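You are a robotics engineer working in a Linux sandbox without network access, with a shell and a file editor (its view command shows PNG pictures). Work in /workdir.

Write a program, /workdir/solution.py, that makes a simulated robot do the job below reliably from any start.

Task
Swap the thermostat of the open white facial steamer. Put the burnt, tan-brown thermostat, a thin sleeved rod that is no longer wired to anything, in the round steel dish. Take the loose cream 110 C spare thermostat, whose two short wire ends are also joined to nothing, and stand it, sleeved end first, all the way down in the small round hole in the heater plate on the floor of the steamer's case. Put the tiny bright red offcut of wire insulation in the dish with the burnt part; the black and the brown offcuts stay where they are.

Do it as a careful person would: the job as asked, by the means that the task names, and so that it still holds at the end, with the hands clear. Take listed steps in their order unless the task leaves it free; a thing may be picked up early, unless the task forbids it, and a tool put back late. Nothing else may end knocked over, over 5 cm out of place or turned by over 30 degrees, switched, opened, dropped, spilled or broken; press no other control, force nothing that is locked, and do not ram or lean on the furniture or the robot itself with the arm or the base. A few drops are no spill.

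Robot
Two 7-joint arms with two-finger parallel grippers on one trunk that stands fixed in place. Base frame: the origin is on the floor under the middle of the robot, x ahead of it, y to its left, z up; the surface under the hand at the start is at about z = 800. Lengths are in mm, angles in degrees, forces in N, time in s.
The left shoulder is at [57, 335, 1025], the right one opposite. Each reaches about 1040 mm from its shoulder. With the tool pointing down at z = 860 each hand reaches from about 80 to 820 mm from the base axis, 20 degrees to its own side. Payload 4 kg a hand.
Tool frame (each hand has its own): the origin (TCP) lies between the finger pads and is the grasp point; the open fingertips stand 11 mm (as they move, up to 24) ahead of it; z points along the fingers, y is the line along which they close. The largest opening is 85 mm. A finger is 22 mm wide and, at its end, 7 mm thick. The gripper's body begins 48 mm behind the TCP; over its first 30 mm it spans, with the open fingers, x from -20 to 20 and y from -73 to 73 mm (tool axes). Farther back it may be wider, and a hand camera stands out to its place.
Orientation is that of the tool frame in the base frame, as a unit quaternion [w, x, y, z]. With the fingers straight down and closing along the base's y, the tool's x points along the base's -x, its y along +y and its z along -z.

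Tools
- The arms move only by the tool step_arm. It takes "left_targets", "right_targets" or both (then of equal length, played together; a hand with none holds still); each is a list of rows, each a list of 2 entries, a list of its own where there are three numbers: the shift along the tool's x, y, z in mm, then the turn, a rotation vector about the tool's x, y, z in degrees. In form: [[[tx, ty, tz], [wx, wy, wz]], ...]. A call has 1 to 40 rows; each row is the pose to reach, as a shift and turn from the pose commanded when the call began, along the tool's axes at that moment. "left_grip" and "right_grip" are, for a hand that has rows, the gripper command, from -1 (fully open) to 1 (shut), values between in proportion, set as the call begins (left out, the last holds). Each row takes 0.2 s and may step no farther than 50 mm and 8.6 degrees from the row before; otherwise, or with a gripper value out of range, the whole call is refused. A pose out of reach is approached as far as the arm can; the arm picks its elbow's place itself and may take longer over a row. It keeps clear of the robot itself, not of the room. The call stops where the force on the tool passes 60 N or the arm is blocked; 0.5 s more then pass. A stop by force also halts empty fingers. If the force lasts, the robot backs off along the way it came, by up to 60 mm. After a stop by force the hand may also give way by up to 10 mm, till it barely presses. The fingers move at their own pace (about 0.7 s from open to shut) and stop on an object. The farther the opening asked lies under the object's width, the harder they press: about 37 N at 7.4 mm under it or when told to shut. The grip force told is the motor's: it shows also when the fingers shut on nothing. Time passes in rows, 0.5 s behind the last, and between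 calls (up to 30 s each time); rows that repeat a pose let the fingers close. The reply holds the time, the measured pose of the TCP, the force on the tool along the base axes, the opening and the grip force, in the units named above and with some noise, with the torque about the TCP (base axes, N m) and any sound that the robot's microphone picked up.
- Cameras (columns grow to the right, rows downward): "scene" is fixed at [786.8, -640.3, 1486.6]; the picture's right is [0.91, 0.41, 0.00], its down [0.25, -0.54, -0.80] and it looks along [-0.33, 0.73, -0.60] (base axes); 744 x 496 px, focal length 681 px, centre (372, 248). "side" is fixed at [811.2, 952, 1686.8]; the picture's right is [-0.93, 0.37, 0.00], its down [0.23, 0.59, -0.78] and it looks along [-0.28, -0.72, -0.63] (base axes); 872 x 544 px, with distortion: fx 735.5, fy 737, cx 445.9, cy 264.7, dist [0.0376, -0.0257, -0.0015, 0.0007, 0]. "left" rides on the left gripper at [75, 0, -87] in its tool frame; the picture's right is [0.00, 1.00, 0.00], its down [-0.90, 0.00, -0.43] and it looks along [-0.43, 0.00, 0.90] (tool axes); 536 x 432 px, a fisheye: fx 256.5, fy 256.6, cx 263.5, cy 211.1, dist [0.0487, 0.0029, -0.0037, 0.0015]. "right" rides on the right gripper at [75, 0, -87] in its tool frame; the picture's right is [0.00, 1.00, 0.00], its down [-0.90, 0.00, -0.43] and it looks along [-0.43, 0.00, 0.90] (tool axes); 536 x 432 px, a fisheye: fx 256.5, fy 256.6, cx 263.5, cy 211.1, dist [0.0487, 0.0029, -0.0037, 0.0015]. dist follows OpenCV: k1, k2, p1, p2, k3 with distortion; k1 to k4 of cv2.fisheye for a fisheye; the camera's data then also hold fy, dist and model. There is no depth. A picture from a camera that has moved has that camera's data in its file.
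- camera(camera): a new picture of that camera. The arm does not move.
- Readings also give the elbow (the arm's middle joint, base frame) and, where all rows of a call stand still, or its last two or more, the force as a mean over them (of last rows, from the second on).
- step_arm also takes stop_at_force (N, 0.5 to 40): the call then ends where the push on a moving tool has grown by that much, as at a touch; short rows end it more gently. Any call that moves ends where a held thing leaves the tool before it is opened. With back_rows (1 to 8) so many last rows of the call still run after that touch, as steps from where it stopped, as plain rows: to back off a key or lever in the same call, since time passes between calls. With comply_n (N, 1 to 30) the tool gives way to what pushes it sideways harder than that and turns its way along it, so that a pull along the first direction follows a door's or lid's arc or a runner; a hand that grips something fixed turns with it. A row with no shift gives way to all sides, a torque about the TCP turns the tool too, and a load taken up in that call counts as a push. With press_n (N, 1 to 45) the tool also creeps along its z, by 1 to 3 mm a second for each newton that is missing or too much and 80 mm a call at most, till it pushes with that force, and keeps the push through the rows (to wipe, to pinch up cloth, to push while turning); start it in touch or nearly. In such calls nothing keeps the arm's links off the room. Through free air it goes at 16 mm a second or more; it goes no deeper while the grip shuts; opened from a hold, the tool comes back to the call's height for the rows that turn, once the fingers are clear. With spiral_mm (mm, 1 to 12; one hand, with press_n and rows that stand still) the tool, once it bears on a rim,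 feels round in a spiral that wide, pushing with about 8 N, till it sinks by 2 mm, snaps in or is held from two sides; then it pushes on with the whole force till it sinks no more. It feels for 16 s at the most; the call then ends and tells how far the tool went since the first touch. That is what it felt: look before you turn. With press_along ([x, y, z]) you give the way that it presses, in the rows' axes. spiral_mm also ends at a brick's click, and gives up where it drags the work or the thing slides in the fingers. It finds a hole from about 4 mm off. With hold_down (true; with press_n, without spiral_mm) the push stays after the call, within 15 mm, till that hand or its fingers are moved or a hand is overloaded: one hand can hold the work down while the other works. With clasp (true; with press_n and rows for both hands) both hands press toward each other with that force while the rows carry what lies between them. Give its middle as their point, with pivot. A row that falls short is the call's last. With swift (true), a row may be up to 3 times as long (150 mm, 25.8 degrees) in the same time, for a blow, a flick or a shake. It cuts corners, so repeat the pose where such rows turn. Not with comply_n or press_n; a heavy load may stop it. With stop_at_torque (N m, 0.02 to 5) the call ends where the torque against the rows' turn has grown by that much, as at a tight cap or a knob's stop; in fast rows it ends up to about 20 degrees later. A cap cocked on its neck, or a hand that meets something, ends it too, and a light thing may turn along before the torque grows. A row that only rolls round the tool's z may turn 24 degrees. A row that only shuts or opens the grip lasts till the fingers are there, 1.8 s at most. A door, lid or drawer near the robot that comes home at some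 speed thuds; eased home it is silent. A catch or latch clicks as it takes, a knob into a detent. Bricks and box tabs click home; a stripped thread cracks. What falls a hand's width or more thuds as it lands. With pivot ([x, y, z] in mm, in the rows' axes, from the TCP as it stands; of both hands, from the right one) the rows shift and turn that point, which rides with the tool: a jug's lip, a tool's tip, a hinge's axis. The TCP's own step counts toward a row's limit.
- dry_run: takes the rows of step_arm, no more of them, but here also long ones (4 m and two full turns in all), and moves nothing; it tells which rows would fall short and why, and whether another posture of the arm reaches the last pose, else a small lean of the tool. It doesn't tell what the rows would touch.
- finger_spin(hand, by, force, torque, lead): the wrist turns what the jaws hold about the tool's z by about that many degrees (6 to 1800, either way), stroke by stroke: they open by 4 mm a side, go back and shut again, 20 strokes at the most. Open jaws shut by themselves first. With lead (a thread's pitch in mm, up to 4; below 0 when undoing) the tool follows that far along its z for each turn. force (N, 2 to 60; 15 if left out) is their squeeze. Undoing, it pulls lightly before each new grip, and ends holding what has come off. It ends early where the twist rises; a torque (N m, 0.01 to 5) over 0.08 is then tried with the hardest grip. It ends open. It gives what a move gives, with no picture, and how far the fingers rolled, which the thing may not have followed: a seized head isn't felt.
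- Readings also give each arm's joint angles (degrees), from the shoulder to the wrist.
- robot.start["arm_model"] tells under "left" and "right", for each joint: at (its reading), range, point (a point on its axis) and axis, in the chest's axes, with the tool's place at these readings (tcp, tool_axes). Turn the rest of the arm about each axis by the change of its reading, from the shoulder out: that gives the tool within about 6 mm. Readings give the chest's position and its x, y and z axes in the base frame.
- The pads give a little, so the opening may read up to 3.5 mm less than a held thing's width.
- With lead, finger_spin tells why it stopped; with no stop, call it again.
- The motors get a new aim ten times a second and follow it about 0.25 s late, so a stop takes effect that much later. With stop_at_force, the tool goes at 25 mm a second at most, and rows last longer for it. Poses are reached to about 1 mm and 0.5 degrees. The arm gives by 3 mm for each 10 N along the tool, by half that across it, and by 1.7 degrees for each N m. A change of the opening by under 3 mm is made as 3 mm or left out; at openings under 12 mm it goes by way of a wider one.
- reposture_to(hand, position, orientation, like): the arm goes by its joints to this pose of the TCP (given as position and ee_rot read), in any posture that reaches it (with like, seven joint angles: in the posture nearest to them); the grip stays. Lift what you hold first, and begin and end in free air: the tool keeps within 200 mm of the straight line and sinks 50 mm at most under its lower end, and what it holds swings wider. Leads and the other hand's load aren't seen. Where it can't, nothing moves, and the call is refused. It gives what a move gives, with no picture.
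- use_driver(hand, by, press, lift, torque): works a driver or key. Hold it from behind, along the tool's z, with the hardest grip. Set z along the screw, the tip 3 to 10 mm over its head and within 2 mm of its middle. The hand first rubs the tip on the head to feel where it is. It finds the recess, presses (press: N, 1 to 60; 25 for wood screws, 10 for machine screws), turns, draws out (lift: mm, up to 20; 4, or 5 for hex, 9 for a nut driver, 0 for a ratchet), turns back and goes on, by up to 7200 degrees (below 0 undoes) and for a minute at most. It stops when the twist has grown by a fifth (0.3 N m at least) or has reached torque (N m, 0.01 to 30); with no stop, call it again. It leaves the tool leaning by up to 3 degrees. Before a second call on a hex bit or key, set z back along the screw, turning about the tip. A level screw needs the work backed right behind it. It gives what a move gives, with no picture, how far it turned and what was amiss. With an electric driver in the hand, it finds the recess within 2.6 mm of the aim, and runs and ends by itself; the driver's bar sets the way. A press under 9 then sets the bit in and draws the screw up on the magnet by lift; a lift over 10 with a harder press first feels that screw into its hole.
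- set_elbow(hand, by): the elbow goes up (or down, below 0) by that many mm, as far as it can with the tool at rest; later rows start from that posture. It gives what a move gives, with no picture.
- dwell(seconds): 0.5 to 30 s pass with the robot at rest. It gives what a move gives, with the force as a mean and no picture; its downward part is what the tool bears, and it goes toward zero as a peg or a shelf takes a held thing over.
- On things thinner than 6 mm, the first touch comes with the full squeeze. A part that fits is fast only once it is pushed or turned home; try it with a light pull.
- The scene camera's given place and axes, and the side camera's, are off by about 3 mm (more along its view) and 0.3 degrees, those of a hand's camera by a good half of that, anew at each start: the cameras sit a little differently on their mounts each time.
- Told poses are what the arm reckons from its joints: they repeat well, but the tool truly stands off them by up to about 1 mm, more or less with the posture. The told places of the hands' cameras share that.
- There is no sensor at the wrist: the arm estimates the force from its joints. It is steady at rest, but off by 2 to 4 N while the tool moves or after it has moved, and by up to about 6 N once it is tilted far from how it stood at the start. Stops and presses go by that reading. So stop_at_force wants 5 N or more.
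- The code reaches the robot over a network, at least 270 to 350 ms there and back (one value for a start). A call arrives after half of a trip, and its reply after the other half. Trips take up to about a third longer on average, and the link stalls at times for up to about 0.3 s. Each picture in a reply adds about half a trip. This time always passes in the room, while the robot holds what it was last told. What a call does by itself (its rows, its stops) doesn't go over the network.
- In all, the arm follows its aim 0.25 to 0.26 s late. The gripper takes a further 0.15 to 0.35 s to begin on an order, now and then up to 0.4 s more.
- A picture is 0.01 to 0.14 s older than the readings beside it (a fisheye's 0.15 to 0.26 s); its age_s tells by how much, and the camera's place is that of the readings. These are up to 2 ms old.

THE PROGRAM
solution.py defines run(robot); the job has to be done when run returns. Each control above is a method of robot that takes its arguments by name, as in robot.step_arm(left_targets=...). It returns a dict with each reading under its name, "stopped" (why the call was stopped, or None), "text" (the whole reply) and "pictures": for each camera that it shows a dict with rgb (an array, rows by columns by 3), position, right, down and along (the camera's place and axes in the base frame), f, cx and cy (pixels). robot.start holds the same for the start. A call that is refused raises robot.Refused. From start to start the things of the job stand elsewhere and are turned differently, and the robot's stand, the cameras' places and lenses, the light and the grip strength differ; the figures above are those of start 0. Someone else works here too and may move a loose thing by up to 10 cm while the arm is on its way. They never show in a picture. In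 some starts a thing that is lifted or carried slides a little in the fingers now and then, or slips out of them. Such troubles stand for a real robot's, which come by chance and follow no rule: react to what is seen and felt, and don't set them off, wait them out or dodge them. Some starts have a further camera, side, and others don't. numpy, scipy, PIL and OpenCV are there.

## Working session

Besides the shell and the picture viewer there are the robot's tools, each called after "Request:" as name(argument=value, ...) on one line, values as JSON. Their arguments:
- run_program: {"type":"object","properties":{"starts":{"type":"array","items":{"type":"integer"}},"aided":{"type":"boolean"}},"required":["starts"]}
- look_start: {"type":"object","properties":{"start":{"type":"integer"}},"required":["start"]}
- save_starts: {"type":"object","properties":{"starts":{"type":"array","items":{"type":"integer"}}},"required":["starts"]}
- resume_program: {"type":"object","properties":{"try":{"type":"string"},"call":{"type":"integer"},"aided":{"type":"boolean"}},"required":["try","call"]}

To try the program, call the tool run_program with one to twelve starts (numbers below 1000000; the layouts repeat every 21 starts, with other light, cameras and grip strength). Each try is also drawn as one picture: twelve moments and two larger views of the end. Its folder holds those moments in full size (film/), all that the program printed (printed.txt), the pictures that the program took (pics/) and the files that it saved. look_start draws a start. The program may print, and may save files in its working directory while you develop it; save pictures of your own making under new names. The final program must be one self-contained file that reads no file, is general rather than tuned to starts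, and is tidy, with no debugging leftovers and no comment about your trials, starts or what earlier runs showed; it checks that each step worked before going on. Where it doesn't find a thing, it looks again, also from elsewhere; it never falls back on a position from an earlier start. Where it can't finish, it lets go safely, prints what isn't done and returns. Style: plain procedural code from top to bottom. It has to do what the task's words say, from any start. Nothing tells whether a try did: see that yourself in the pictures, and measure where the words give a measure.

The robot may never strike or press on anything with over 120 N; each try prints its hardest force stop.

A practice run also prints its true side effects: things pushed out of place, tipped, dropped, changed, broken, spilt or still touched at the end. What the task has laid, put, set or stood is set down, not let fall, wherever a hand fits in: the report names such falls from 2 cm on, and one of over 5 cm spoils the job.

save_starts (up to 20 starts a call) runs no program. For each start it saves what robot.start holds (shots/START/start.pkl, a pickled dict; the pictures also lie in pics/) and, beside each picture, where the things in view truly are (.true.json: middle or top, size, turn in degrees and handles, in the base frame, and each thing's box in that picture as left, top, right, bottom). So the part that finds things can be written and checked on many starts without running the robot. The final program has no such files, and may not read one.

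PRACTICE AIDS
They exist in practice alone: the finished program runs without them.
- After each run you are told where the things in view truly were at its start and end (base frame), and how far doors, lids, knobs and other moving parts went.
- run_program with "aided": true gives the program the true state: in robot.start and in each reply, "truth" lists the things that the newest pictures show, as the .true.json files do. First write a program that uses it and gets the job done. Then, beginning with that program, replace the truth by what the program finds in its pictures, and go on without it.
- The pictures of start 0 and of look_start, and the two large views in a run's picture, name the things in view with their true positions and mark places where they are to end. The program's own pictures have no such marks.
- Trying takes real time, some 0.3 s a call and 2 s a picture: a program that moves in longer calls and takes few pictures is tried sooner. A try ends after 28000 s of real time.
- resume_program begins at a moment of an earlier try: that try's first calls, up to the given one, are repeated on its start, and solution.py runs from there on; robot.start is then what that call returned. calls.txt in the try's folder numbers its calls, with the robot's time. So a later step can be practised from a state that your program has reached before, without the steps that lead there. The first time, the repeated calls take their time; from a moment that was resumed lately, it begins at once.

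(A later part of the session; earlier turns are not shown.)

Request:
run_program(starts=[11,12,13,14,15,16,17,18], aided=true)

```text
start 11: the program ran to its end; ended at 205 s after 98 calls; force stops 0; side effects: none; picture: runs/014_start11/film.png
truly, at the start (base frame, mm): burnt thermostat middle [769.0, 170.0, 809.0], turned -90.0 degrees; steel parts dish middle [365.0, 365.0, 821.0], turned -24.0 degrees; spare thermostat middle [480.0, -231.0, 804.0], turned 0.0 degrees; insulation offcut middle [500.0, -100.0, 802.0], turned -90.0 degrees; steamer power switch middle [592.0, -69.0, 884.0], turned to -25.0 degrees (shut -25.0, open 25.0); white switch lead middle [655.0, -37.0, 900.0]; heat knob middle [595.0, -124.0, 889.0], turned to 35.0 degrees (shut -35.0, open 35.0); white lamp lead middle [669.0, -24.0, 881.0]; insulating tape middle [700.0, 235.0, 814.0], turned 50.0 degrees; steamer cord middle [593.0, 391.0, 807.0]; brown wire middle [669.0, -45.0, 851.0]; red wire middle [696.0, -60.0, 884.0]; blue wire middle [711.0, -36.0, 871.0]; thermostat lead middle [649.0, -80.0, 842.0]; blackened fuse middle [670.0, 370.0, 803.0], turned -11.0 degrees; thermostat lead middle [664.0, -104.0, 861.0]
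truly, at the end (base frame, mm): burnt thermostat middle [358.0, 384.0, 818.0], turned -90.0 degrees; steel parts dish middle [365.0, 365.0, 821.0], turned -24.0 degrees; spare thermostat middle [722.0, -89.0, 850.0], turned 10.0 degrees; insulation offcut middle [363.0, 346.0, 816.0], turned -58.0 degrees; fuse test button middle [644.0, 580.0, 831.0], slid to -0.0 (shut 0.0, open 2.0); steamer cord middle [593.0, 391.0, 807.0]; pliers middle [609.0, -618.0, 808.0], turned -15.0 degrees; insulation offcut middle [645.0, -495.0, 802.0], turned 110.0 degrees; steam nozzle middle [695.0, -350.0, 870.0], turned to 0.0 degrees (shut 0.0, open 90.0); fuse tester middle [680.0, 580.0, 818.0], turned -90.0 degrees; blackened fuse middle [670.0, 370.0, 803.0], turned -11.0 degrees; steamer plug middle [786.0, 435.0, 818.0], turned -90.0 degrees; insulating tape middle [715.0, -710.0, 809.0], turned -20.0 degrees; insulating tape middle [700.0, 235.0, 814.0], turned 50.0 degrees; heat knob middle [595.0, -124.0, 889.0], turned to 35.0 degrees (shut -35.0, open 35.0)
truly, parts that move: steamer power switch turns from -25 (shut) to 25 (open) degrees: -25 at the start, -25 to -25 on the way, -25 at the end; heat knob turns from -35 (shut) to 35 (open) degrees: 35 at the start, 35 to 35 on the way, 35 at the end; arm set screw turns from 0 (shut) to 540 (open) degrees: 0 at the start, 0 to 0 on the way, 0 at the end; steam nozzle turns from 0 (shut) to 90 (open) degrees: -0 at the start, -0 to -0 on the way, 0 at the end; fuse test button slides from 0 (shut) to 2 (open) mm: -0 at the start, -0 to -0 on the way, -0 at the end; rear strap screw turns from 0 (shut) to 540 (open) degrees: 0 at the start, 0 to 0 on the way, 0 at the end; nose plate screw turns from 0 (shut) to 540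 (open) degrees: 0 at the start, 0 to 0 on the way, 0 at the end
The burnt thermostat and the red offcut lie in the dish; the spare stands in the hole.

start 12: the program ran to its end; ended at 157 s after 76 calls; force stops 0; side effects: none; picture: runs/014_start12/film.png
truly, at the start (base frame, mm): burnt thermostat middle [769.0, 220.0, 809.0], turned -90.0 degrees; steel parts dish middle [328.0, 12.0, 821.0], turned 9.0 degrees; spare thermostat middle [480.0, -181.0, 804.0], turned 0.0 degrees; heater hole top [723.0, -40.0, 819.0], turned -90.0 degrees; insulation offcut middle [500.0, -50.0, 802.0], turned -90.0 degrees; heat knob middle [595.0, -74.0, 889.0], turned to 35.0 degrees (shut -35.0, open 35.0); steamer power switch middle [592.0, -19.0, 884.0], turned to -25.0 degrees (shut -25.0, open 25.0); white switch lead middle [655.0, 13.0, 900.0]; wired thermostat middle [646.0, -82.0, 844.0], turned 177.0 degrees; thermostat lead middle [664.0, -54.0, 861.0]; red wire splice middle [705.0, -48.0, 882.0], turned 106.0 degrees; thermostat lead middle [649.0, -30.0, 842.0]; white lamp lead middle [669.0, 26.0, 881.0]; red wire middle [696.0, -10.0, 884.0]; facial steamer middle [695.0, -58.0, 875.0], turned -90.0 degrees; brown wire splice middle [669.0, -35.0, 842.0], turned 16.0 degrees
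truly, at the end (base frame, mm): burnt thermostat middle [325.0, 33.0, 818.0], turned -90.0 degrees; steel parts dish middle [328.0, 12.0, 821.0], turned 9.0 degrees; spare thermostat middle [722.0, -40.0, 850.0], turned 11.0 degrees; heater hole top [723.0, -40.0, 819.0], turned -90.0 degrees; insulation offcut middle [328.0, -8.0, 816.0], turned -90.0 degrees; steamer cord middle [593.0, 441.0, 807.0]; pliers middle [609.0, -568.0, 808.0], turned -15.0 degrees; fuse test button middle [644.0, 630.0, 831.0], slid to -0.0 (shut 0.0, open 2.0); insulation offcut middle [645.0, -445.0, 802.0], turned 110.0 degrees; blackened fuse middle [670.0, 420.0, 803.0], turned -11.0 degrees; fuse tester middle [680.0, 630.0, 818.0], turned -90.0 degrees; steam nozzle middle [695.0, -300.0, 870.0], turned to 0.0 degrees (shut 0.0, open 90.0); insulating tape middle [715.0, -660.0, 809.0], turned -20.0 degrees; steamer plug middle [786.0, 485.0, 818.0], turned -90.0 degrees; insulating tape middle [700.0, 285.0, 814.0], turned 50.0 degrees
truly, parts that move: heat knob turns from -35 (shut) to 35 (open) degrees: 35 at the start, 35 to 35 on the way, 35 at the end; steamer power switch turns from -25 (shut) to 25 (open) degrees: -25 at the start, -25 to -25 on the way, -25 at the end; steam nozzle turns from 0 (shut) to 90 (open) degrees: -0 at the start, -0 to -0 on the way, 0 at the end; fuse test button slides from 0 (shut) to 2 (open) mm: -0 at the start, -0 to -0 on the way, -0 at the end; arm set screw turns from 0 (shut) to 540 (open) degrees: 0 at the start, 0 to 0 on the way, 0 at the end; rear strap screw turns from 0 (shut) to 540 (open) degrees: 0 at the start, 0 to 0 on the way, 0 at the end
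The burnt thermostat and the red offcut lie in the dish; the spare stands in the hole.

start 13: the program ran to its end; ended at 162 s after 77 calls; force stops 0; side effects: none; picture: runs/014_start13/film.png
truly, at the start (base frame, mm): burnt thermostat middle [769.0, 220.0, 809.0], turned -90.0 degrees; steel parts dish middle [398.0, 156.0, 821.0], turned 173.0 degrees; spare thermostat middle [480.0, -181.0, 804.0], turned 0.0 degrees; heater hole top [723.0, -40.0, 819.0], turned -90.0 degrees; insulation offcut middle [500.0, -50.0, 802.0], turned -90.0 degrees; heat knob middle [595.0, -74.0, 889.0], turned to 35.0 degrees (shut -35.0, open 35.0); steamer power switch middle [592.0, -19.0, 884.0], turned to -25.0 degrees (shut -25.0, open 25.0); wired thermostat middle [646.0, -82.0, 844.0], turned 177.0 degrees; steamer cord middle [593.0, 441.0, 807.0]; white switch lead middle [655.0, 13.0, 900.0]; insulating tape middle [700.0, 285.0, 814.0], turned 50.0 degrees; thermostat lead middle [664.0, -54.0, 861.0]; thermostat lead middle [649.0, -30.0, 842.0]; red wire splice middle [705.0, -48.0, 882.0], turned 106.0 degrees; facial steamer middle [695.0, -57.0, 875.0], turned -90.0 degrees; brown wire splice middle [669.0, -35.0, 842.0], turned 16.0 degrees
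truly, at the end (base frame, mm): burnt thermostat middle [392.0, 177.0, 818.0], turned -90.0 degrees; steel parts dish middle [398.0, 156.0, 821.0], turned 173.0 degrees; spare thermostat middle [722.0, -39.0, 850.0], turned 10.0 degrees; heater hole top [723.0, -40.0, 819.0], turned -90.0 degrees; insulation offcut middle [395.0, 138.0, 816.0], turned 17.0 degrees; steamer cord middle [593.0, 441.0, 807.0]; pliers middle [609.0, -568.0, 808.0], turned -15.0 degrees; fuse test button middle [644.0, 630.0, 831.0], slid to -0.0 (shut 0.0, open 2.0); insulation offcut middle [645.0, -445.0, 802.0], turned 110.0 degrees; blackened fuse middle [670.0, 420.0, 803.0], turned -11.0 degrees; fuse tester middle [680.0, 630.0, 818.0], turned -90.0 degrees; steam nozzle middle [695.0, -300.0, 870.0], turned to 0.0 degrees (shut 0.0, open 90.0); insulating tape middle [715.0, -660.0, 809.0], turned -20.0 degrees; steamer plug middle [786.0, 485.0, 818.0], turned -90.0 degrees; insulating tape middle [700.0, 285.0, 814.0], turned 50.0 degrees; insulation offcut middle [765.0, 390.0, 802.0], turned 75.0 degrees
truly, parts that move: heat knob turns from -35 (shut) to 35 (open) degrees: 35 at the start, 35 to 35 on the way, 35 at the end; steamer power switch turns from -25 (shut) to 25 (open) degrees: -25 at the start, -25 to -25 on the way, -25 at the end; steam nozzle turns from 0 (shut) to 90 (open) degrees: -0 at the start, -0 to -0 on the way, 0 at the end; arm set screw turns from 0 (shut) to 540 (open) degrees: 0 at the start, 0 to 0 on the way, 0 at the end; rear strap screw turns from 0 (shut) to 540 (open) degrees: 0 at the start, 0 to 0 on the way, 0 at the end; nose plate screw turns from 0 (shut) to 540 (open) degrees: 0 at the start, 0 to 0 on the way, 0 at the end;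 fuse test button slides from 0 (shut) to 2 (open) mm: -0 at the start, -0 to -0 on the way, -0 at the end
The burnt thermostat and the red offcut lie in the dish; the spare stands in the hole.

start 14: the program ran to its end; ended at 191 s after 94 calls; force stops 0; side effects: none; picture: runs/014_start14/film.png
truly, at the start (base frame, mm): burnt thermostat middle [769.0, 220.0, 809.0], turned -90.0 degrees; steel parts dish middle [357.0, 208.0, 821.0], turned 43.0 degrees; spare thermostat middle [480.0, -181.0, 804.0], turned 0.0 degrees; heater hole top [723.0, -40.0, 819.0], turned -90.0 degrees; insulation offcut middle [500.0, -50.0, 802.0], turned -90.0 degrees; heat knob middle [595.0, -74.0, 889.0], turned to 35.0 degrees (shut -35.0, open 35.0); steam nozzle middle [695.0, -300.0, 870.0], turned to -0.0 degrees (shut 0.0, open 90.0); steamer power switch middle [592.0, -19.0, 884.0], turned to -25.0 degrees (shut -25.0, open 25.0); arm set screw middle [691.0, -92.0, 886.0], turned to 0.0 degrees (shut 0.0, open 540.0); thermostat lead middle [664.0, -54.0, 861.0]; red wire splice middle [705.0, -48.0, 882.0], turned 106.0 degrees; white switch lead middle [655.0, 13.0, 900.0]; facial steamer middle [695.0, -58.0, 875.0], turned -90.0 degrees; thermostat lead middle [649.0, -30.0, 842.0]; brown wire splice middle [669.0, -35.0, 842.0], turned 16.0 degrees; red wire middle [696.0, -10.0, 884.0]
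truly, at the end (base frame, mm): burnt thermostat middle [352.0, 227.0, 818.0], turned -90.0 degrees; steel parts dish middle [357.0, 208.0, 821.0], turned 43.0 degrees; spare thermostat middle [723.0, -39.0, 850.0], turned 10.0 degrees; heater hole top [723.0, -40.0, 819.0], turned -90.0 degrees; insulation offcut middle [357.0, 184.0, 816.0], turned 58.0 degrees; steamer cord middle [593.0, 441.0, 807.0]; pliers middle [609.0, -568.0, 808.0], turned -15.0 degrees; fuse test button middle [644.0, 630.0, 831.0], slid to -0.0 (shut 0.0, open 2.0); insulation offcut middle [645.0, -445.0, 802.0], turned 110.0 degrees; blackened fuse middle [670.0, 420.0, 803.0], turned -11.0 degrees; fuse tester middle [680.0, 630.0, 818.0], turned -90.0 degrees; steam nozzle middle [695.0, -300.0, 870.0], turned to 0.0 degrees (shut 0.0, open 90.0); insulating tape middle [715.0, -660.0, 809.0], turned -20.0 degrees; steamer plug middle [786.0, 485.0, 818.0], turned -90.0 degrees; insulating tape middle [700.0, 285.0, 814.0], turned 50.0 degrees
truly, parts that move: heat knob turns from -35 (shut) to 35 (open) degrees: 35 at the start, 35 to 35 on the way, 35 at the end; steam nozzle turns from 0 (shut) to 90 (open) degrees: -0 at the start, -0 to -0 on the way, 0 at the end; steamer power switch turns from -25 (shut) to 25 (open) degrees: -25 at the start, -25 to -25 on the way, -25 at the end; arm set screw turns from 0 (shut) to 540 (open) degrees: 0 at the start, 0 to 0 on the way, 0 at the end; rear strap screw turns from 0 (shut) to 540 (open) degrees: 0 at the start, 0 to 0 on the way, 0 at the end; nose plate screw turns from 0 (shut) to 540 (open) degrees: 0 at the start, 0 to 0 on the way, 0 at the end; fuse test button slides from 0 (shut) to 2 (open) mm: -0 at the start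, -0 to -0 on the way, -0 at the end
The burnt thermostat and the red offcut lie in the dish; the spare stands in the hole.

start 15: the program ran to its end; ended at 158 s after 78 calls; force stops 0; side effects: none; picture: runs/014_start15/film.png
truly, at the start (base frame, mm): burnt thermostat middle [769.0, 170.0, 809.0], turned -90.0 degrees; steel parts dish middle [354.0, 301.0, 821.0], turned 143.0 degrees; spare thermostat middle [480.0, -231.0, 804.0], turned 0.0 degrees; heater hole top [723.0, -90.0, 819.0], turned -90.0 degrees; insulation offcut middle [500.0, -100.0, 802.0], turned -90.0 degrees; heat knob middle [595.0, -124.0, 889.0], turned to 35.0 degrees (shut -35.0, open 35.0); steamer power switch middle [592.0, -69.0, 884.0], turned to -25.0 degrees (shut -25.0, open 25.0); wired thermostat middle [646.0, -132.0, 844.0], turned 177.0 degrees; white switch lead middle [655.0, -37.0, 900.0]; front strap screw middle [671.0, -148.0, 860.0], turned to 0.0 degrees (shut 0.0, open 540.0); arm set screw middle [691.0, -141.0, 886.0], turned to 0.0 degrees (shut 0.0, open 540.0); thermostat lead middle [664.0, -104.0, 861.0]; thermostat lead middle [649.0, -80.0, 842.0]; red wire splice middle [705.0, -98.0, 882.0], turned 106.0 degrees; white lamp lead middle [669.0, -24.0, 881.0]; brown wire splice middle [669.0, -85.0, 842.0], turned 16.0 degrees
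truly, at the end (base frame, mm): burnt thermostat middle [348.0, 320.0, 818.0], turned -90.0 degrees; steel parts dish middle [354.0, 301.0, 821.0], turned 143.0 degrees; spare thermostat middle [722.0, -89.0, 850.0], turned 10.0 degrees; heater hole top [723.0, -90.0, 819.0], turned -90.0 degrees; insulation offcut middle [355.0, 278.0, 816.0], turned -90.0 degrees; fuse test button middle [644.0, 580.0, 831.0], slid to -0.0 (shut 0.0, open 2.0); steamer cord middle [593.0, 391.0, 807.0]; pliers middle [609.0, -618.0, 808.0], turned -15.0 degrees; insulation offcut middle [645.0, -495.0, 802.0], turned 110.0 degrees; steam nozzle middle [695.0, -350.0, 870.0], turned to 0.0 degrees (shut 0.0, open 90.0); fuse tester middle [680.0, 580.0, 818.0], turned -90.0 degrees; blackened fuse middle [670.0, 370.0, 803.0], turned -11.0 degrees; steamer plug middle [786.0, 435.0, 818.0], turned -90.0 degrees; insulating tape middle [715.0, -710.0, 809.0], turned -20.0 degrees; insulating tape middle [700.0, 235.0, 814.0], turned 50.0 degrees; heat knob middle [595.0, -124.0, 889.0], turned to 35.0 degrees (shut -35.0, open 35.0)
truly, parts that move: heat knob turns from -35 (shut) to 35 (open) degrees: 35 at the start, 35 to 35 on the way, 35 at the end; steamer power switch turns from -25 (shut) to 25 (open) degrees: -25 at the start, -25 to -25 on the way, -25 at the end; front strap screw turns from 0 (shut) to 540 (open) degrees: 0 at the start, 0 to 0 on the way, 0 at the end; arm set screw turns from 0 (shut) to 540 (open) degrees: 0 at the start, 0 to 0 on the way, 0 at the end; rear strap screw turns from 0 (shut) to 540 (open) degrees: 0 at the start, 0 to 0 on the way, 0 at the end; steam nozzle turns from 0 (shut) to 90 (open) degrees: -0 at the start, -0 to -0 on the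 way, 0 at the end; fuse test button slides from 0 (shut) to 2 (open) mm: -0 at the start, -0 to -0 on the way, -0 at the end
The burnt thermostat and the red offcut lie in the dish; the spare stands in the hole.

start 16: the program ran to its end; ended at 178 s after 86 calls; force stops 0; side effects: none; picture: runs/014_start16/film.png
truly, at the start (base frame, mm): burnt thermostat middle [719.0, 220.0, 809.0], turned -90.0 degrees; steel parts dish middle [332.0, 370.0, 821.0], turned -137.0 degrees; spare thermostat middle [430.0, -181.0, 804.0], turned 0.0 degrees; heater hole top [673.0, -40.0, 819.0], turned -90.0 degrees; insulation offcut middle [450.0, -50.0, 802.0], turned -90.0 degrees; heat knob middle [545.0, -74.0, 889.0], turned to 35.0 degrees (shut -35.0, open 35.0); steamer power switch middle [542.0, -19.0, 884.0], turned to -25.0 degrees (shut -25.0, open 25.0); white switch lead middle [605.0, 13.0, 900.0]; wired thermostat middle [596.0, -82.0, 844.0], turned 177.0 degrees; thermostat lead middle [614.0, -54.0, 861.0]; red wire splice middle [655.0, -48.0, 882.0], turned 106.0 degrees; thermostat lead middle [599.0, -30.0, 842.0]; white lamp lead middle [619.0, 26.0, 881.0]; red wire middle [646.0, -10.0, 884.0]; facial steamer middle [645.0, -58.0, 875.0], turned -90.0 degrees; brown wire splice middle [619.0, -35.0, 842.0], turned 16.0 degrees
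truly, at the end (base frame, mm): burnt thermostat middle [328.0, 390.0, 818.0], turned -90.0 degrees; steel parts dish middle [332.0, 370.0, 821.0], turned -137.0 degrees; spare thermostat middle [673.0, -39.0, 850.0], turned 9.0 degrees; heater hole top [673.0, -40.0, 819.0], turned -90.0 degrees; insulation offcut middle [331.0, 353.0, 816.0], turned 61.0 degrees; steamer cord middle [543.0, 441.0, 807.0]; pliers middle [559.0, -568.0, 808.0], turned -15.0 degrees; fuse test button middle [594.0, 630.0, 831.0], slid to -0.0 (shut 0.0, open 2.0); insulation offcut middle [595.0, -445.0, 802.0], turned 110.0 degrees; blackened fuse middle [620.0, 420.0, 803.0], turned -11.0 degrees; fuse tester middle [630.0, 630.0, 818.0], turned -90.0 degrees; steam nozzle middle [645.0, -300.0, 870.0], turned to 0.0 degrees (shut 0.0, open 90.0); insulating tape middle [665.0, -660.0, 809.0], turned -20.0 degrees; steamer plug middle [736.0, 485.0, 818.0], turned -90.0 degrees; insulating tape middle [650.0, 285.0, 814.0], turned 50.0 degrees; outlet breaker middle [827.0, 556.0, 846.0], turned to 25.0 degrees (shut -25.0, open 25.0)
truly, parts that move: heat knob turns from -35 (shut) to 35 (open) degrees: 35 at the start, 35 to 35 on the way, 35 at the end; steamer power switch turns from -25 (shut) to 25 (open) degrees: -25 at the start, -25 to -25 on the way, -25 at the end; steam nozzle turns from 0 (shut) to 90 (open) degrees: -0 at the start, -0 to -0 on the way, 0 at the end; arm set screw turns from 0 (shut) to 540 (open) degrees: 0 at the start, 0 to 0 on the way, 0 at the end; fuse test button slides from 0 (shut) to 2 (open) mm: -0 at the start, -0 to -0 on the way, -0 at the end; rear strap screw turns from 0 (shut) to 540 (open) degrees: 0 at the start, 0 to 0 on the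 way, 0 at the end; nose plate screw turns from 0 (shut) to 540 (open) degrees: 0 at the start, 0 to 0 on the way, 0 at the end; outlet breaker turns from -25 (shut) to 25 (open) degrees: 25 at the start, 25 to 25 on the way, 25 at the end
The burnt thermostat and the red offcut lie in the dish; the spare stands in the hole.

start 17: the program ran to its end; ended at 255 s after 125 calls; force stops 0; side effects: none; picture: runs/014_start17/film.png
truly, at the start (base frame, mm): burnt thermostat middle [769.0, 220.0, 809.0], turned -90.0 degrees; steel parts dish middle [353.0, 261.0, 821.0], turned -73.0 degrees; spare thermostat middle [480.0, -181.0, 804.0], turned 0.0 degrees; heater hole top [723.0, -40.0, 819.0], turned -90.0 degrees; insulation offcut middle [500.0, -50.0, 802.0], turned -90.0 degrees; heat knob middle [595.0, -74.0, 889.0], turned to 35.0 degrees (shut -35.0, open 35.0); steamer power switch middle [592.0, -19.0, 884.0], turned to -25.0 degrees (shut -25.0, open 25.0); wired thermostat middle [646.0, -82.0, 844.0], turned 177.0 degrees; white switch lead middle [655.0, 13.0, 900.0]; thermostat lead middle [664.0, -54.0, 861.0]; thermostat lead middle [649.0, -30.0, 842.0]; red wire splice middle [705.0, -48.0, 882.0], turned 106.0 degrees; facial steamer middle [695.0, -57.0, 875.0], turned -90.0 degrees; brown wire splice middle [669.0, -35.0, 842.0], turned 16.0 degrees; white lamp lead middle [669.0, 26.0, 881.0]; steam nozzle middle [695.0, -300.0, 870.0], turned to -0.0 degrees (shut 0.0, open 90.0)
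truly, at the end (base frame, mm): burnt thermostat middle [347.0, 278.0, 818.0], turned -90.0 degrees; steel parts dish middle [353.0, 261.0, 821.0], turned -73.0 degrees; spare thermostat middle [723.0, -39.0, 850.0], turned 10.0 degrees; heater hole top [723.0, -40.0, 819.0], turned -90.0 degrees; insulation offcut middle [355.0, 245.0, 816.0], turned 122.0 degrees; steamer cord middle [593.0, 441.0, 807.0]; pliers middle [609.0, -568.0, 808.0], turned -15.0 degrees; fuse test button middle [644.0, 630.0, 831.0], slid to -0.0 (shut 0.0, open 2.0); insulation offcut middle [645.0, -445.0, 802.0], turned 110.0 degrees; blackened fuse middle [670.0, 420.0, 803.0], turned -11.0 degrees; fuse tester middle [680.0, 630.0, 818.0], turned -90.0 degrees; steam nozzle middle [695.0, -300.0, 870.0], turned to 0.0 degrees (shut 0.0, open 90.0); insulating tape middle [715.0, -660.0, 809.0], turned -20.0 degrees; steamer plug middle [786.0, 485.0, 818.0], turned -90.0 degrees; insulating tape middle [700.0, 285.0, 814.0], turned 50.0 degrees
truly, parts that move: heat knob turns from -35 (shut) to 35 (open) degrees: 35 at the start, 35 to 35 on the way, 35 at the end; steamer power switch turns from -25 (shut) to 25 (open) degrees: -25 at the start, -25 to -25 on the way, -25 at the end; steam nozzle turns from 0 (shut) to 90 (open) degrees: -0 at the start, -0 to -0 on the way, 0 at the end; arm set screw turns from 0 (shut) to 540 (open) degrees: 0 at the start, 0 to 0 on the way, 0 at the end; rear strap screw turns from 0 (shut) to 540 (open) degrees: 0 at the start, 0 to 0 on the way, 0 at the end; fuse test button slides from 0 (shut) to 2 (open) mm: -0 at the start, -0 to -0 on the way, -0 at the end
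The burnt thermostat and the red offcut lie in the dish; the spare stands in the hole.

start 18: the program ran to its end; ended at 162 s after 79 calls; force stops 0; side effects: none; picture: runs/014_start18/film.png
truly, at the start (base frame, mm): burnt thermostat middle [719.0, 220.0, 809.0], turned -90.0 degrees; steel parts dish middle [323.0, -39.0, 821.0], turned -78.0 degrees; spare thermostat middle [430.0, -181.0, 804.0], turned 0.0 degrees; heater hole top [673.0, -40.0, 819.0], turned -90.0 degrees; steam nozzle middle [645.0, -300.0, 870.0], turned to -0.0 degrees (shut 0.0, open 90.0); heat knob middle [545.0, -74.0, 889.0], turned to 35.0 degrees (shut -35.0, open 35.0); wired thermostat middle [596.0, -82.0, 844.0], turned 177.0 degrees; steamer power switch middle [542.0, -19.0, 884.0], turned to -25.0 degrees (shut -25.0, open 25.0); thermostat lead middle [614.0, -54.0, 861.0]; red wire splice middle [655.0, -48.0, 882.0], turned 106.0 degrees; facial steamer middle [645.0, -57.0, 875.0], turned -90.0 degrees; thermostat lead middle [599.0, -30.0, 842.0]; white switch lead middle [605.0, 13.0, 900.0]; brown wire splice middle [619.0, -35.0, 842.0], turned 16.0 degrees; red wire middle [646.0, -10.0, 884.0]; white lamp lead middle [619.0, 26.0, 881.0]
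truly, at the end (base frame, mm): burnt thermostat middle [317.0, -21.0, 818.0], turned -90.0 degrees; steel parts dish middle [323.0, -39.0, 821.0], turned -78.0 degrees; spare thermostat middle [674.0, -40.0, 850.0], turned 11.0 degrees; heater hole top [673.0, -40.0, 819.0], turned -90.0 degrees; steamer cord middle [543.0, 441.0, 807.0]; pliers middle [559.0, -568.0, 808.0], turned -15.0 degrees; fuse test button middle [594.0, 630.0, 831.0], slid to -0.0 (shut 0.0, open 2.0); insulation offcut middle [595.0, -445.0, 802.0], turned 110.0 degrees; blackened fuse middle [620.0, 420.0, 803.0], turned -11.0 degrees; fuse tester middle [630.0, 630.0, 818.0], turned -90.0 degrees; steam nozzle middle [645.0, -300.0, 870.0], turned to 0.0 degrees (shut 0.0, open 90.0); insulating tape middle [665.0, -660.0, 809.0], turned -20.0 degrees; steamer plug middle [736.0, 485.0, 818.0], turned -90.0 degrees; insulating tape middle [650.0, 285.0, 814.0], turned 50.0 degrees; outlet breaker middle [827.0, 556.0, 846.0], turned to 25.0 degrees (shut -25.0, open 25.0); glass fuse middle [795.0, 415.0, 803.0], turned -73.0 degrees
truly, parts that move: steam nozzle turns from 0 (shut) to 90 (open) degrees: -0 at the start, -0 to -0 on the way, 0 at the end; heat knob turns from -35 (shut) to 35 (open) degrees: 35 at the start, 35 to 35 on the way, 35 at the end; steamer power switch turns from -25 (shut) to 25 (open) degrees: -25 at the start, -25 to -25 on the way, -25 at the end; arm set screw turns from 0 (shut) to 540 (open) degrees: 0 at the start, 0 to 0 on the way, 0 at the end; fuse test button slides from 0 (shut) to 2 (open) mm: -0 at the start, -0 to -0 on the way, -0 at the end; outlet breaker turns from -25 (shut) to 25 (open) degrees: 25 at the start, 25 to 25 on the way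, 25 at the end; rear strap screw turns from 0 (shut) to 540 (open) degrees: 0 at the start, 0 to 0 on the way, 0 at the end; corner plate screw turns from 0 (shut) to 540 (open) degrees: 0 at the start, 0 to 0 on the way, 0 at the end
The burnt thermostat and the red offcut lie in the dish; the spare stands in the hole.
```

```bash
cd /workdir && ls && ls runs | tail -30 && cat build.sh && wc -l src/*
```

```text
base.py
body.py
build.sh
ds.py
exp1.py
kin.py
mont.py
off.py
pics
runs
shots
solution.py
src
start0
summ.py
t1.py
t2.py
t3.py
t4.py
t5.py
tr.py
v
v1_dev.py
vis.py
003_start0
004_start0
005_start0
006_start0
007_start1
008_start1
009_start1
010_start1
010_start3
010_start5
011_start1
011_start2
012_start10
012_start4
012_start6
012_start7
012_start8
012_start9
013_start6
013_start9
014_start11
014_start12
014_start13
014_start14
014_start15
014_start16
014_start17
014_start18
#!/bin/sh
# ./build.sh dev  -> with trace wrapper ; ./build.sh -> final
cd /workdir; cat src/a_head.py src/b_move.py src/c_cam.py src/d_find.py src/e_job.py > solution.py
[ "$1" = dev ] && cat src/dev.py >> solution.py
python3 -m pyflakes solution.py 2>/dev/null; python3 -c "import ast;ast.parse(open('solution.py').read())"; wc -l solution.py
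   71 src/a_head.py
  267 src/b_move.py
   81 src/c_cam.py
   78 src/collect.py
  194 src/d_find.py
   54 src/dev.py
  505 src/e_job.py
 1250 total
```

```bash
cd /workdir && cat src/a_head.py src/b_move.py src/c_cam.py
```

```text
"""Swap the thermostat of the facial steamer.

Lengths are in mm, angles in degrees, places in the base frame.
"""
import cv2
import numpy as np
from scipy.ndimage import map_coordinates
from scipy.optimize import minimize
from scipy.signal import fftconvolve
from scipy.spatial.transform import Rotation

UP = np.array([0.0, 0.0, 1.0])
SIDE = {"left": 1.0, "right": -1.0}
TABLE = 800.0
GROUND = 2.0  # over the table: things lie on the bare bench or on a thin mat
CARRY = 59.0  # over the table: clear of the small clutter and of the dish

# The hand, in its tool frame.
FINGERTIP = 24.0
CAMERA_AT = np.array([75.0, 0.0, -87.0])
CAMERA_TILT = 25.55
JAWS_READY = 24.0
HAND_BULK = np.array(
    [(x, y, z) for z, xs, ys in (
        (22, (-11, 11), (-19, 0, 19)), (-15, (-14, 14), (-36, 0, 36)),
        (-42, (-20, 20), (-52, 0, 52)), (-68, (-20, 20), (-68, -34, 0, 34, 68)),
        (-86, (-56, -28, 66, 90), (-20, 20)), (-112, (-56, 98), (-20, 20)),
        (-140, (-40, 0, 40, 78), (-46, 0, 46)), (-190, (-45, 45), (-45, 45)),
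        (-250, (-45, 45), (-45, 45)))
     for x in xs for y in ys], float)

# The steamer, in its own frame: x runs from the control panel to the far wall, y to the round end.
RIM_HALF = [(0, -109), (80, -109), (86, -107), (87.5, -101), (56.5, 70), (51, 84), (41, 96),
            (28, 104), (14, 108.5), (0, 110)]
RIM = np.array(RIM_HALF + [(-x, y) for x, y in RIM_HALF[-2:0:-1]], float)
RIM_HEIGHT = 145.0
PANEL = np.array([(-110, -45), (-50, -45), (-50, 62), (-110, 62)], float)
NOZZLE = np.array([(-22, -290), (22, -290), (22, -105), (-22, -105)], float)
HOLE_AT = np.array([28.0, 17.0])
PAST_SPLICE = np.array([9.0, 5.0])  # from the hole, away from the wire splice that hangs over it
SIGHTING = ((-1, 9), (3, 14), (-4, 12), (8, 13))  # from the hole; the splice is not behind the rod
HOLE_HEIGHT, HOLE_DEPTH, HOLE_RADIUS = 52.0, 33.0, 5.0

DISH_RADIUS, DISH_HEIGHT, DISH_FLOOR = 74.0, 42.0, 14.5

# A thermostat from its tip: metal cap, sleeve, two wire ends.
CAP, SLEEVE, WIRES, ROD_RADIUS = 6.5, 34.0, 21.5, 3.5
PROTRUSION = 50.0  # of a thermostat that is held by its wire ends, past the fingertips
INSERT_LEAN = 15.0

# The loose things. `tint` weighs the logarithms of red, green and blue so that the thing stands
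# out by one of the `levels`; `warm` and `yellow` bound its log(red / blue) and log(green / blue).
# `jaws` is the opening in which the fingers come down round it.
BURNT = dict(name="burnt thermostat", length=37, width=7, jaws=JAWS_READY, tint=(0, 1, -1),
             levels=(0.06, 0.1, 0.17, 0.27), warm=(0.235, 0.6), yellow=(0.1, 0.36))
SPARE = dict(name="spare thermostat", length=37, width=7, jaws=JAWS_READY, tint=(0, 1, 0),
             levels=(0.3, 0.5, 0.7, 0.95), warm=(-0.05, 0.235), yellow=(0.06, 0.22))
OFFCUT = dict(name="red offcut", length=16, width=3, jaws=13, tint=(1, 0, -1),
              levels=(0.2, 0.32, 0.5, 0.7), warm=(0.88, 3.0), yellow=(-0.16, 0.02))

# Pairs of poses for looking over the bench: x, y to each side, height over the table, lean.
SURVEY = ((580, 220, 290, 25), (400, 230, 300, 0), (590, 400, 260, 25), (470, 150, 240, 15),
          (400, 450, 260, 0))

state = {}


class Unfinished(Exception):
    """A step that could not be done."""


# ---------------------------------------------------------------- geometry

def unit(v):
    return np.asarray(v, float) / np.linalg.norm(v)


def level(azimuth):
    """The level unit vector with this azimuth."""
    return np.array([np.cos(np.radians(azimuth)), np.sin(np.radians(azimuth)), 0.0])


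def azimuth_of(v):
    return float(np.degrees(np.arctan2(v[1], v[0])))


def wrap(angle):
    return (angle + 180.0) % 360.0 - 180.0


def turn(vector):
    return Rotation.from_rotvec(vector, degrees=True).as_matrix()


def turn_between(a, b):
    """The rotation vector of the shortest turn from direction a to direction b."""
    axis = np.cross(a, b)
    sine = np.linalg.norm(axis)
    return axis / max(sine, 1e-9) * np.degrees(np.arctan2(sine, np.dot(a, b)))


def frame(heading, lean=0.0, toward=None):
    """Tool axes: the camera's side faces `heading`, the fingers lean from plumb `toward`."""
    upright = np.column_stack([level(heading), level(heading - 90), -UP])
    return turn(lean * level((heading if toward is None else toward) - 90)) @ upright


def on_steamer(xy):
    """Base coordinates of points given in the steamer's frame."""
    x, y, yaw = state["steamer"]
    return np.asarray(xy, float) @ turn(yaw * UP)[:2, :2].T + (x, y)


# ---------------------------------------------------------------- reach and clearance

def measure_arms(start):
    chest, axes = np.array(start["chest position"]), np.array(start["chest axes"])
    for hand, model in start["arm_model"].items():
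        joints = np.array(model["point"])
        state[hand].update(
            shoulder=chest + np.array([*joints[0, :2], joints[1, 2]]) @ axes,
            upper=np.linalg.norm(joints[3] - joints[1]),
            fore=np.linalg.norm(joints[5] - joints[3]),
            wrist=np.linalg.norm(np.array(model["tcp"]) - joints[5]),
            roll_sign=-1.0 if np.dot(model["axis"][6], model["tool_axes"][2]) > 0 else 1.0)


def to_wrist(hand, position, axes):
    return position - state[hand]["wrist"] * axes[:, 2] - state[hand]["shoulder"]


def swing_and_heading(hand, position, axes, roll=0.0):
    """Splits tool axes into a lean and a heading, the latter unwound as the last joint is."""
    swing = turn_between(-UP, axes[:, 2])
    near = azimuth_of(to_wrist(hand, position, axes)) + roll
    return swing, near + wrap(azimuth_of(turn(-swing) @ axes[:, 0]) - near)


def reaches(hand, position, axes):
    """Whether the arm holds this pose with all its joints well off their ends."""
    upper, fore = state[hand]["upper"], state[hand]["fore"]
    span = to_wrist(hand, position, axes)
    length, bearing = np.linalg.norm(span), azimuth_of(span)
    if not 275 < length < upper + fore - 8:
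        return False
    slope = np.arcsin(span[2] / length) - np.arccos(
        (fore ** 2 + length ** 2 - upper ** 2) / (2 * fore * length))
    forearm = np.cos(slope) * level(bearing) + np.sin(slope) * UP
    heading = swing_and_heading(hand, position, axes)[1]
    return forearm @ axes[:, 2] > np.cos(np.radians(110)) and abs(heading - bearing) < 155


def outside(points, outline):
    """How far each point lies outside a convex outline, seen from above."""
    edges = np.roll(outline, -1, 0) - outline
    normals = edges[:, ::-1] * (1, -1) / np.linalg.norm(edges, axis=1)[:, None]
    return (points[:, :2] @ normals.T - (outline * normals).sum(1)).max(1)


def clearance(hand, position, axes, with_dish=True):
    """The least gap between the hand, with what it holds, and the steamer or the dish."""
    points = position + np.vstack([HAND_BULK, *state[hand]["load"]]) @ axes.T
    height = points[:, 2] - TABLE
    gaps = [np.full(len(points), 100.0)]
    if "steamer" in state:
        taper = np.clip(RIM_HEIGHT - 15 - height, 0, 100) * 0.15
        gaps += [np.maximum(outside(points, on_steamer(RIM)) + taper, height - RIM_HEIGHT),
                 np.maximum(outside(points, on_steamer(PANEL)), np.abs(height - 88) - 36),
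                 np.maximum(outside(points, on_steamer(NOZZLE)), np.abs(height - 85) - 45)]
    if with_dish and "dish" in state:
        radius = np.linalg.norm(points[:, :2] - state["dish"], axis=1)
        gaps.append(np.maximum(radius - DISH_RADIUS, height - DISH_HEIGHT))
    return np.min(gaps)


def leaned_to_reach(hand, position, axes):
    """The given axes, leaned along the arm by as little as brings the position within reach."""
    across = level(azimuth_of(position - state[hand]["shoulder"]) - 90)
    for lean in sorted(range(-30, 56, 3), key=abs):
        if reaches(hand, position, turn(lean * across) @ axes):
            return turn(lean * across) @ axes
    return None


# ---------------------------------------------------------------- moving

def other(hand):
    return "left" if hand == "right" else "right"


def pose(hand):
    w, x, y, z = state["reading"][hand + "_ee_rot"]
    return (np.array(state["reading"][hand + "_position"], float),
            Rotation.from_quat([x, y, z, w]).as_matrix())


def opening(hand):
    return state["reading"][hand + "_opening"]


def holding(hand):
    """Whether something keeps the jaws from closing as far as they were asked to."""
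    return state[hand]["asked"] + 0.7 < opening(hand) < 10


def command(**arguments):
    """One step_arm call; tells whether it ran to its end."""
    state["reading"] = state["robot"].step_arm(**arguments)
    return not state["reading"]["stopped"]


def ask_jaws(hand, width):
    """The step_arm argument that drives the jaws to an opening."""
    state[hand]["asked"] = width
    return {hand + "_grip": 1 - 2 * width / 85}


def still(hand, rows=1):
    return {hand + "_targets": [[[0, 0, 0], [0, 0, 0]]] * rows}


def set_jaws(hand, width):
    command(**still(hand), **ask_jaws(hand, width))


def line(hand, start, goal, step=42.0, roll=0.0):
    """Evenly spaced poses after start up to goal, turning the way that the wrist can."""
    swing0, heading0 = swing_and_heading(hand, *start, roll)
    swing1, heading1 = swing_and_heading(hand, *goal)
    angle = np.linalg.norm(swing1 - swing0) + abs(heading1 - heading0)
    count = int(np.ceil(max(np.linalg.norm(goal[0] - start[0]) / step, angle / 7.8, 1)))
    return [(start[0] + t * (goal[0] - start[0]),
             turn(swing0 + t * (swing1 - swing0)) @ frame(heading0 + t * (heading1 - heading0)))
            for t in np.arange(1, count + 1) / count]


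def path(hand, goals, step=42.0):
    """The poses from where the hand is through all goals."""
    start, poses = pose(hand), []
    roll = state[hand]["roll_sign"] * state["reading"][hand + "_joint angles"][6]
    for goal in goals:
        poses += line(hand, start, goal, step, roll)
        start, roll = goal, 0.0
    return poses


def play(paths, jaws=None, touch=None):
    """Runs a path for one hand or for both; tells whether nothing stopped it."""
    count = max(len(poses) for poses in paths.values()) + 1
    chunk = int(np.ceil(count / np.ceil(count / 21)))
    for first in range(0, count, chunk):
        arguments = {} if touch is None else {"stop_at_force": touch}
        for hand, poses in paths.items():
            position, axes = pose(hand)
            padded = poses + poses[-1:] * (count - len(poses))
            arguments[hand + "_targets"] = [
                [(axes.T @ (p - position)).tolist(),
                 Rotation.from_matrix(axes.T @ r).as_rotvec(degrees=True).tolist()]
                for p, r in padded[first:first + chunk]]
            if jaws is not None:
                arguments.update(ask_jaws(hand, jaws))
        if not command(**arguments):
            return False
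        for hand, poses in paths.items():
            if not arrived(hand, *poses[min(first + chunk, len(poses)) - 1]):
                settle(hand)
                return False
    return True


def settle(hand):
    """Makes the pose that the hand has reached the commanded one again."""
    reading = state["reading"]
    try:
        state["reading"] = state["robot"].reposture_to(
            hand=hand, position=reading[hand + "_position"], orientation=reading[hand + "_ee_rot"],
            like=reading[hand + "_joint angles"])
    except state["robot"].Refused:
        pass


def arrived(hand, position, axes):
    now, now_axes = pose(hand)
    return (np.linalg.norm(now - position) < 12
            and Rotation.from_matrix(now_axes.T @ axes).magnitude() < np.radians(5))


def move(hand, position, axes, step=42.0, jaws=None, touch=None):
    """Moves straight to a pose; tells whether the hand got there."""
    return play({hand: path(hand, [(position, axes)], step)}, jaws, touch)


def shift(hand, by, step=42.0, touch=None):
    position, axes = pose(hand)
    return move(hand, position + by, axes, step, touch=touch)


def raised(hand, position, axes, height):
    """The pose above this one with fingertips and load at least that high over the table."""
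    hang = max([FINGERTIP] + [-(axes @ point)[2] for point in state[hand]["load"]])
    above = np.array([*position[:2], max(position[2], TABLE + height + hang)])
    leaned = leaned_to_reach(hand, above, axes)
    return above, axes if leaned is None else leaned


def route(hand, position, axes):
    """The lowest way to a pose that passes over the clutter and clears steamer and dish."""
    ends = min(clearance(hand, *pose(hand)), clearance(hand, position, axes))
    for height in (CARRY, 100, 140, 175, 215):
        lifted, over = raised(hand, *pose(hand), height), raised(hand, position, axes, height)
        goals = [lifted] if lifted[0][2] > pose(hand)[0][2] + 2 else []
        goals += [over] if over[0][2] > position[2] + 2 else []
        goals.append((position, axes))
        if min(clearance(hand, *p) for p in path(hand, goals, 15)) > min(16, ends - 3):
            break
    return path(hand, goals)


def make_room(hand, position, axes):
    """Sends the other hand home if it is near the way of this one."""
    near, near_axes = pose(other(hand))
    body = np.array([near - d * near_axes[:, 2] for d in (0, 150, 300)])
    for p, r in path(hand, [(position, axes)]):
        if min(np.linalg.norm(body - (p - d * r[:, 2]), axis=1).min() for d in (0, 150, 300)) < 260:
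            go_home(other(hand))
            return


def travel(hand, position, axes, jaws=None):
    """Goes to a pose by a free way; tells whether the hand got there."""
    make_room(hand, position, axes)
    return play({hand: route(hand, position, axes)}, jaws)


def go_home(hand):
    play({hand: route(hand, np.array([470.0, 500.0 * SIDE[hand], TABLE + 260]), frame(0))})


# ---------------------------------------------------------------- cameras

def prepared(picture, hand):
    """A hand camera's picture, white-balanced on its dark grey parts, with the tool's pose."""
    rgb = np.asarray(picture["rgb"], np.float32)
    if "white" not in state[hand]:
        grey = rgb[(rgb.max(2) < 120) & (rgb.min(2) > 20)]
        state[hand]["white"] = np.median(grey / grey[:, 1:2], axis=0)
    axes = np.array([picture["right"], picture["down"], picture["along"]], float)
    sine, cosine = np.sin(np.radians(CAMERA_TILT)), np.cos(np.radians(CAMERA_TILT))
    tool = axes.T @ np.array([[0, 1, 0], [-cosine, 0, -sine], [-sine, 0, cosine]])
    position = np.array(picture["position"], float)
    return dict(picture, rgb=rgb / state[hand]["white"], white=state[hand]["white"], axes=axes,
                position=position, tool=tool, tcp=position - tool @ CAMERA_AT, jaws=opening(hand))


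def look(hand):
    return prepared(state["robot"].camera(camera=hand)["pictures"][hand], hand)


def project(view, points):
    """The pixels of points in a fisheye picture."""
    x, y, z = np.moveaxis((points - view["position"]) @ view["axes"].T, -1, 0)
    radius = np.hypot(x, y) + 1e-9
    angle = np.arctan2(radius, z)
    scale = angle * np.polyval([*view["dist"][::-1], 1], np.minimum(angle, 1.4) ** 2) / radius
    return view["cx"] + view["f"] * x * scale, view["cy"] + view["fy"] * y * scale


def colours(view, points):
    """The picture's colours at a grid of points."""
    u, v = project(view, points)
    return np.maximum(cv2.remap(view["rgb"], u.astype(np.float32), v.astype(np.float32),
                                cv2.INTER_CUBIC, borderMode=cv2.BORDER_REPLICATE), 0)


def in_sight(view, points):
    """Which points lie in the picture and are not hidden by the camera's own hand."""
    u, v = project(view, points)
    height, width = view["rgb"].shape[:2]
    inside = ((u > 3) & (u < width - 4) & (v > 3) & (v < height - 4)
              & (np.hypot(u - view["cx"], v - view["cy"]) < 1.08 * view["f"]))
    sight = (points - view["position"]) @ view["tool"]
    at_fingers = (12 - CAMERA_AT[0]) / np.minimum(sight[..., 0], -1e-6)
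    aside = np.abs(sight[..., 1]) * at_fingers
    ahead = CAMERA_AT[2] + sight[..., 2] * at_fingers
    beyond = ahead > 26 - 0.8 * np.maximum(aside - view["jaws"] / 2 - 18, 0)
    between = (aside < 0.33 * view["jaws"]) & (ahead > -22)
    return inside & (beyond | between)


def grid(centre, first, second, halves, grain):
    """Points on a plane; rows run along `first` and columns along `second`."""
    rows, columns = (grain * np.arange(-int(h / grain), int(h / grain) + 1) for h in halves)
    return centre + rows[:, None, None] * first + columns[None, :, None] * second


def level_grid(centre, height, half, grain):
    return grid(np.array([*centre[:2], TABLE + height]), level(0), level(90), (half, half), grain)


def view_pose(hand, target, swing=0.0):
    """A pose in reach from which the hand's camera has the target well ahead of the fingers."""
    heading = azimuth_of(target - state[hand]["shoulder"]) + swing
    for distance in (290, 330, 380, 440):
        for lean in (20, 10, 30, 0, 40, -10, -20):
            axes = frame(heading, lean)
            position = target - distance * frame(heading, lean - 6)[:, 2] - axes @ CAMERA_AT
            if (position[2] > TABLE + 140 and reaches(hand, position, axes)
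                    and clearance(hand, position, axes) > 20):
                return position, axes
    return None


def look_at(hand, target, swing=0.0):
    """Goes to see a place from above; None where the hand cannot."""
    goal = view_pose(hand, np.array([*target[:2], TABLE]), swing)
    if goal is None or not travel(hand, *goal, jaws=None if holding(hand) else JAWS_READY):
        return None
    return look(hand)
```

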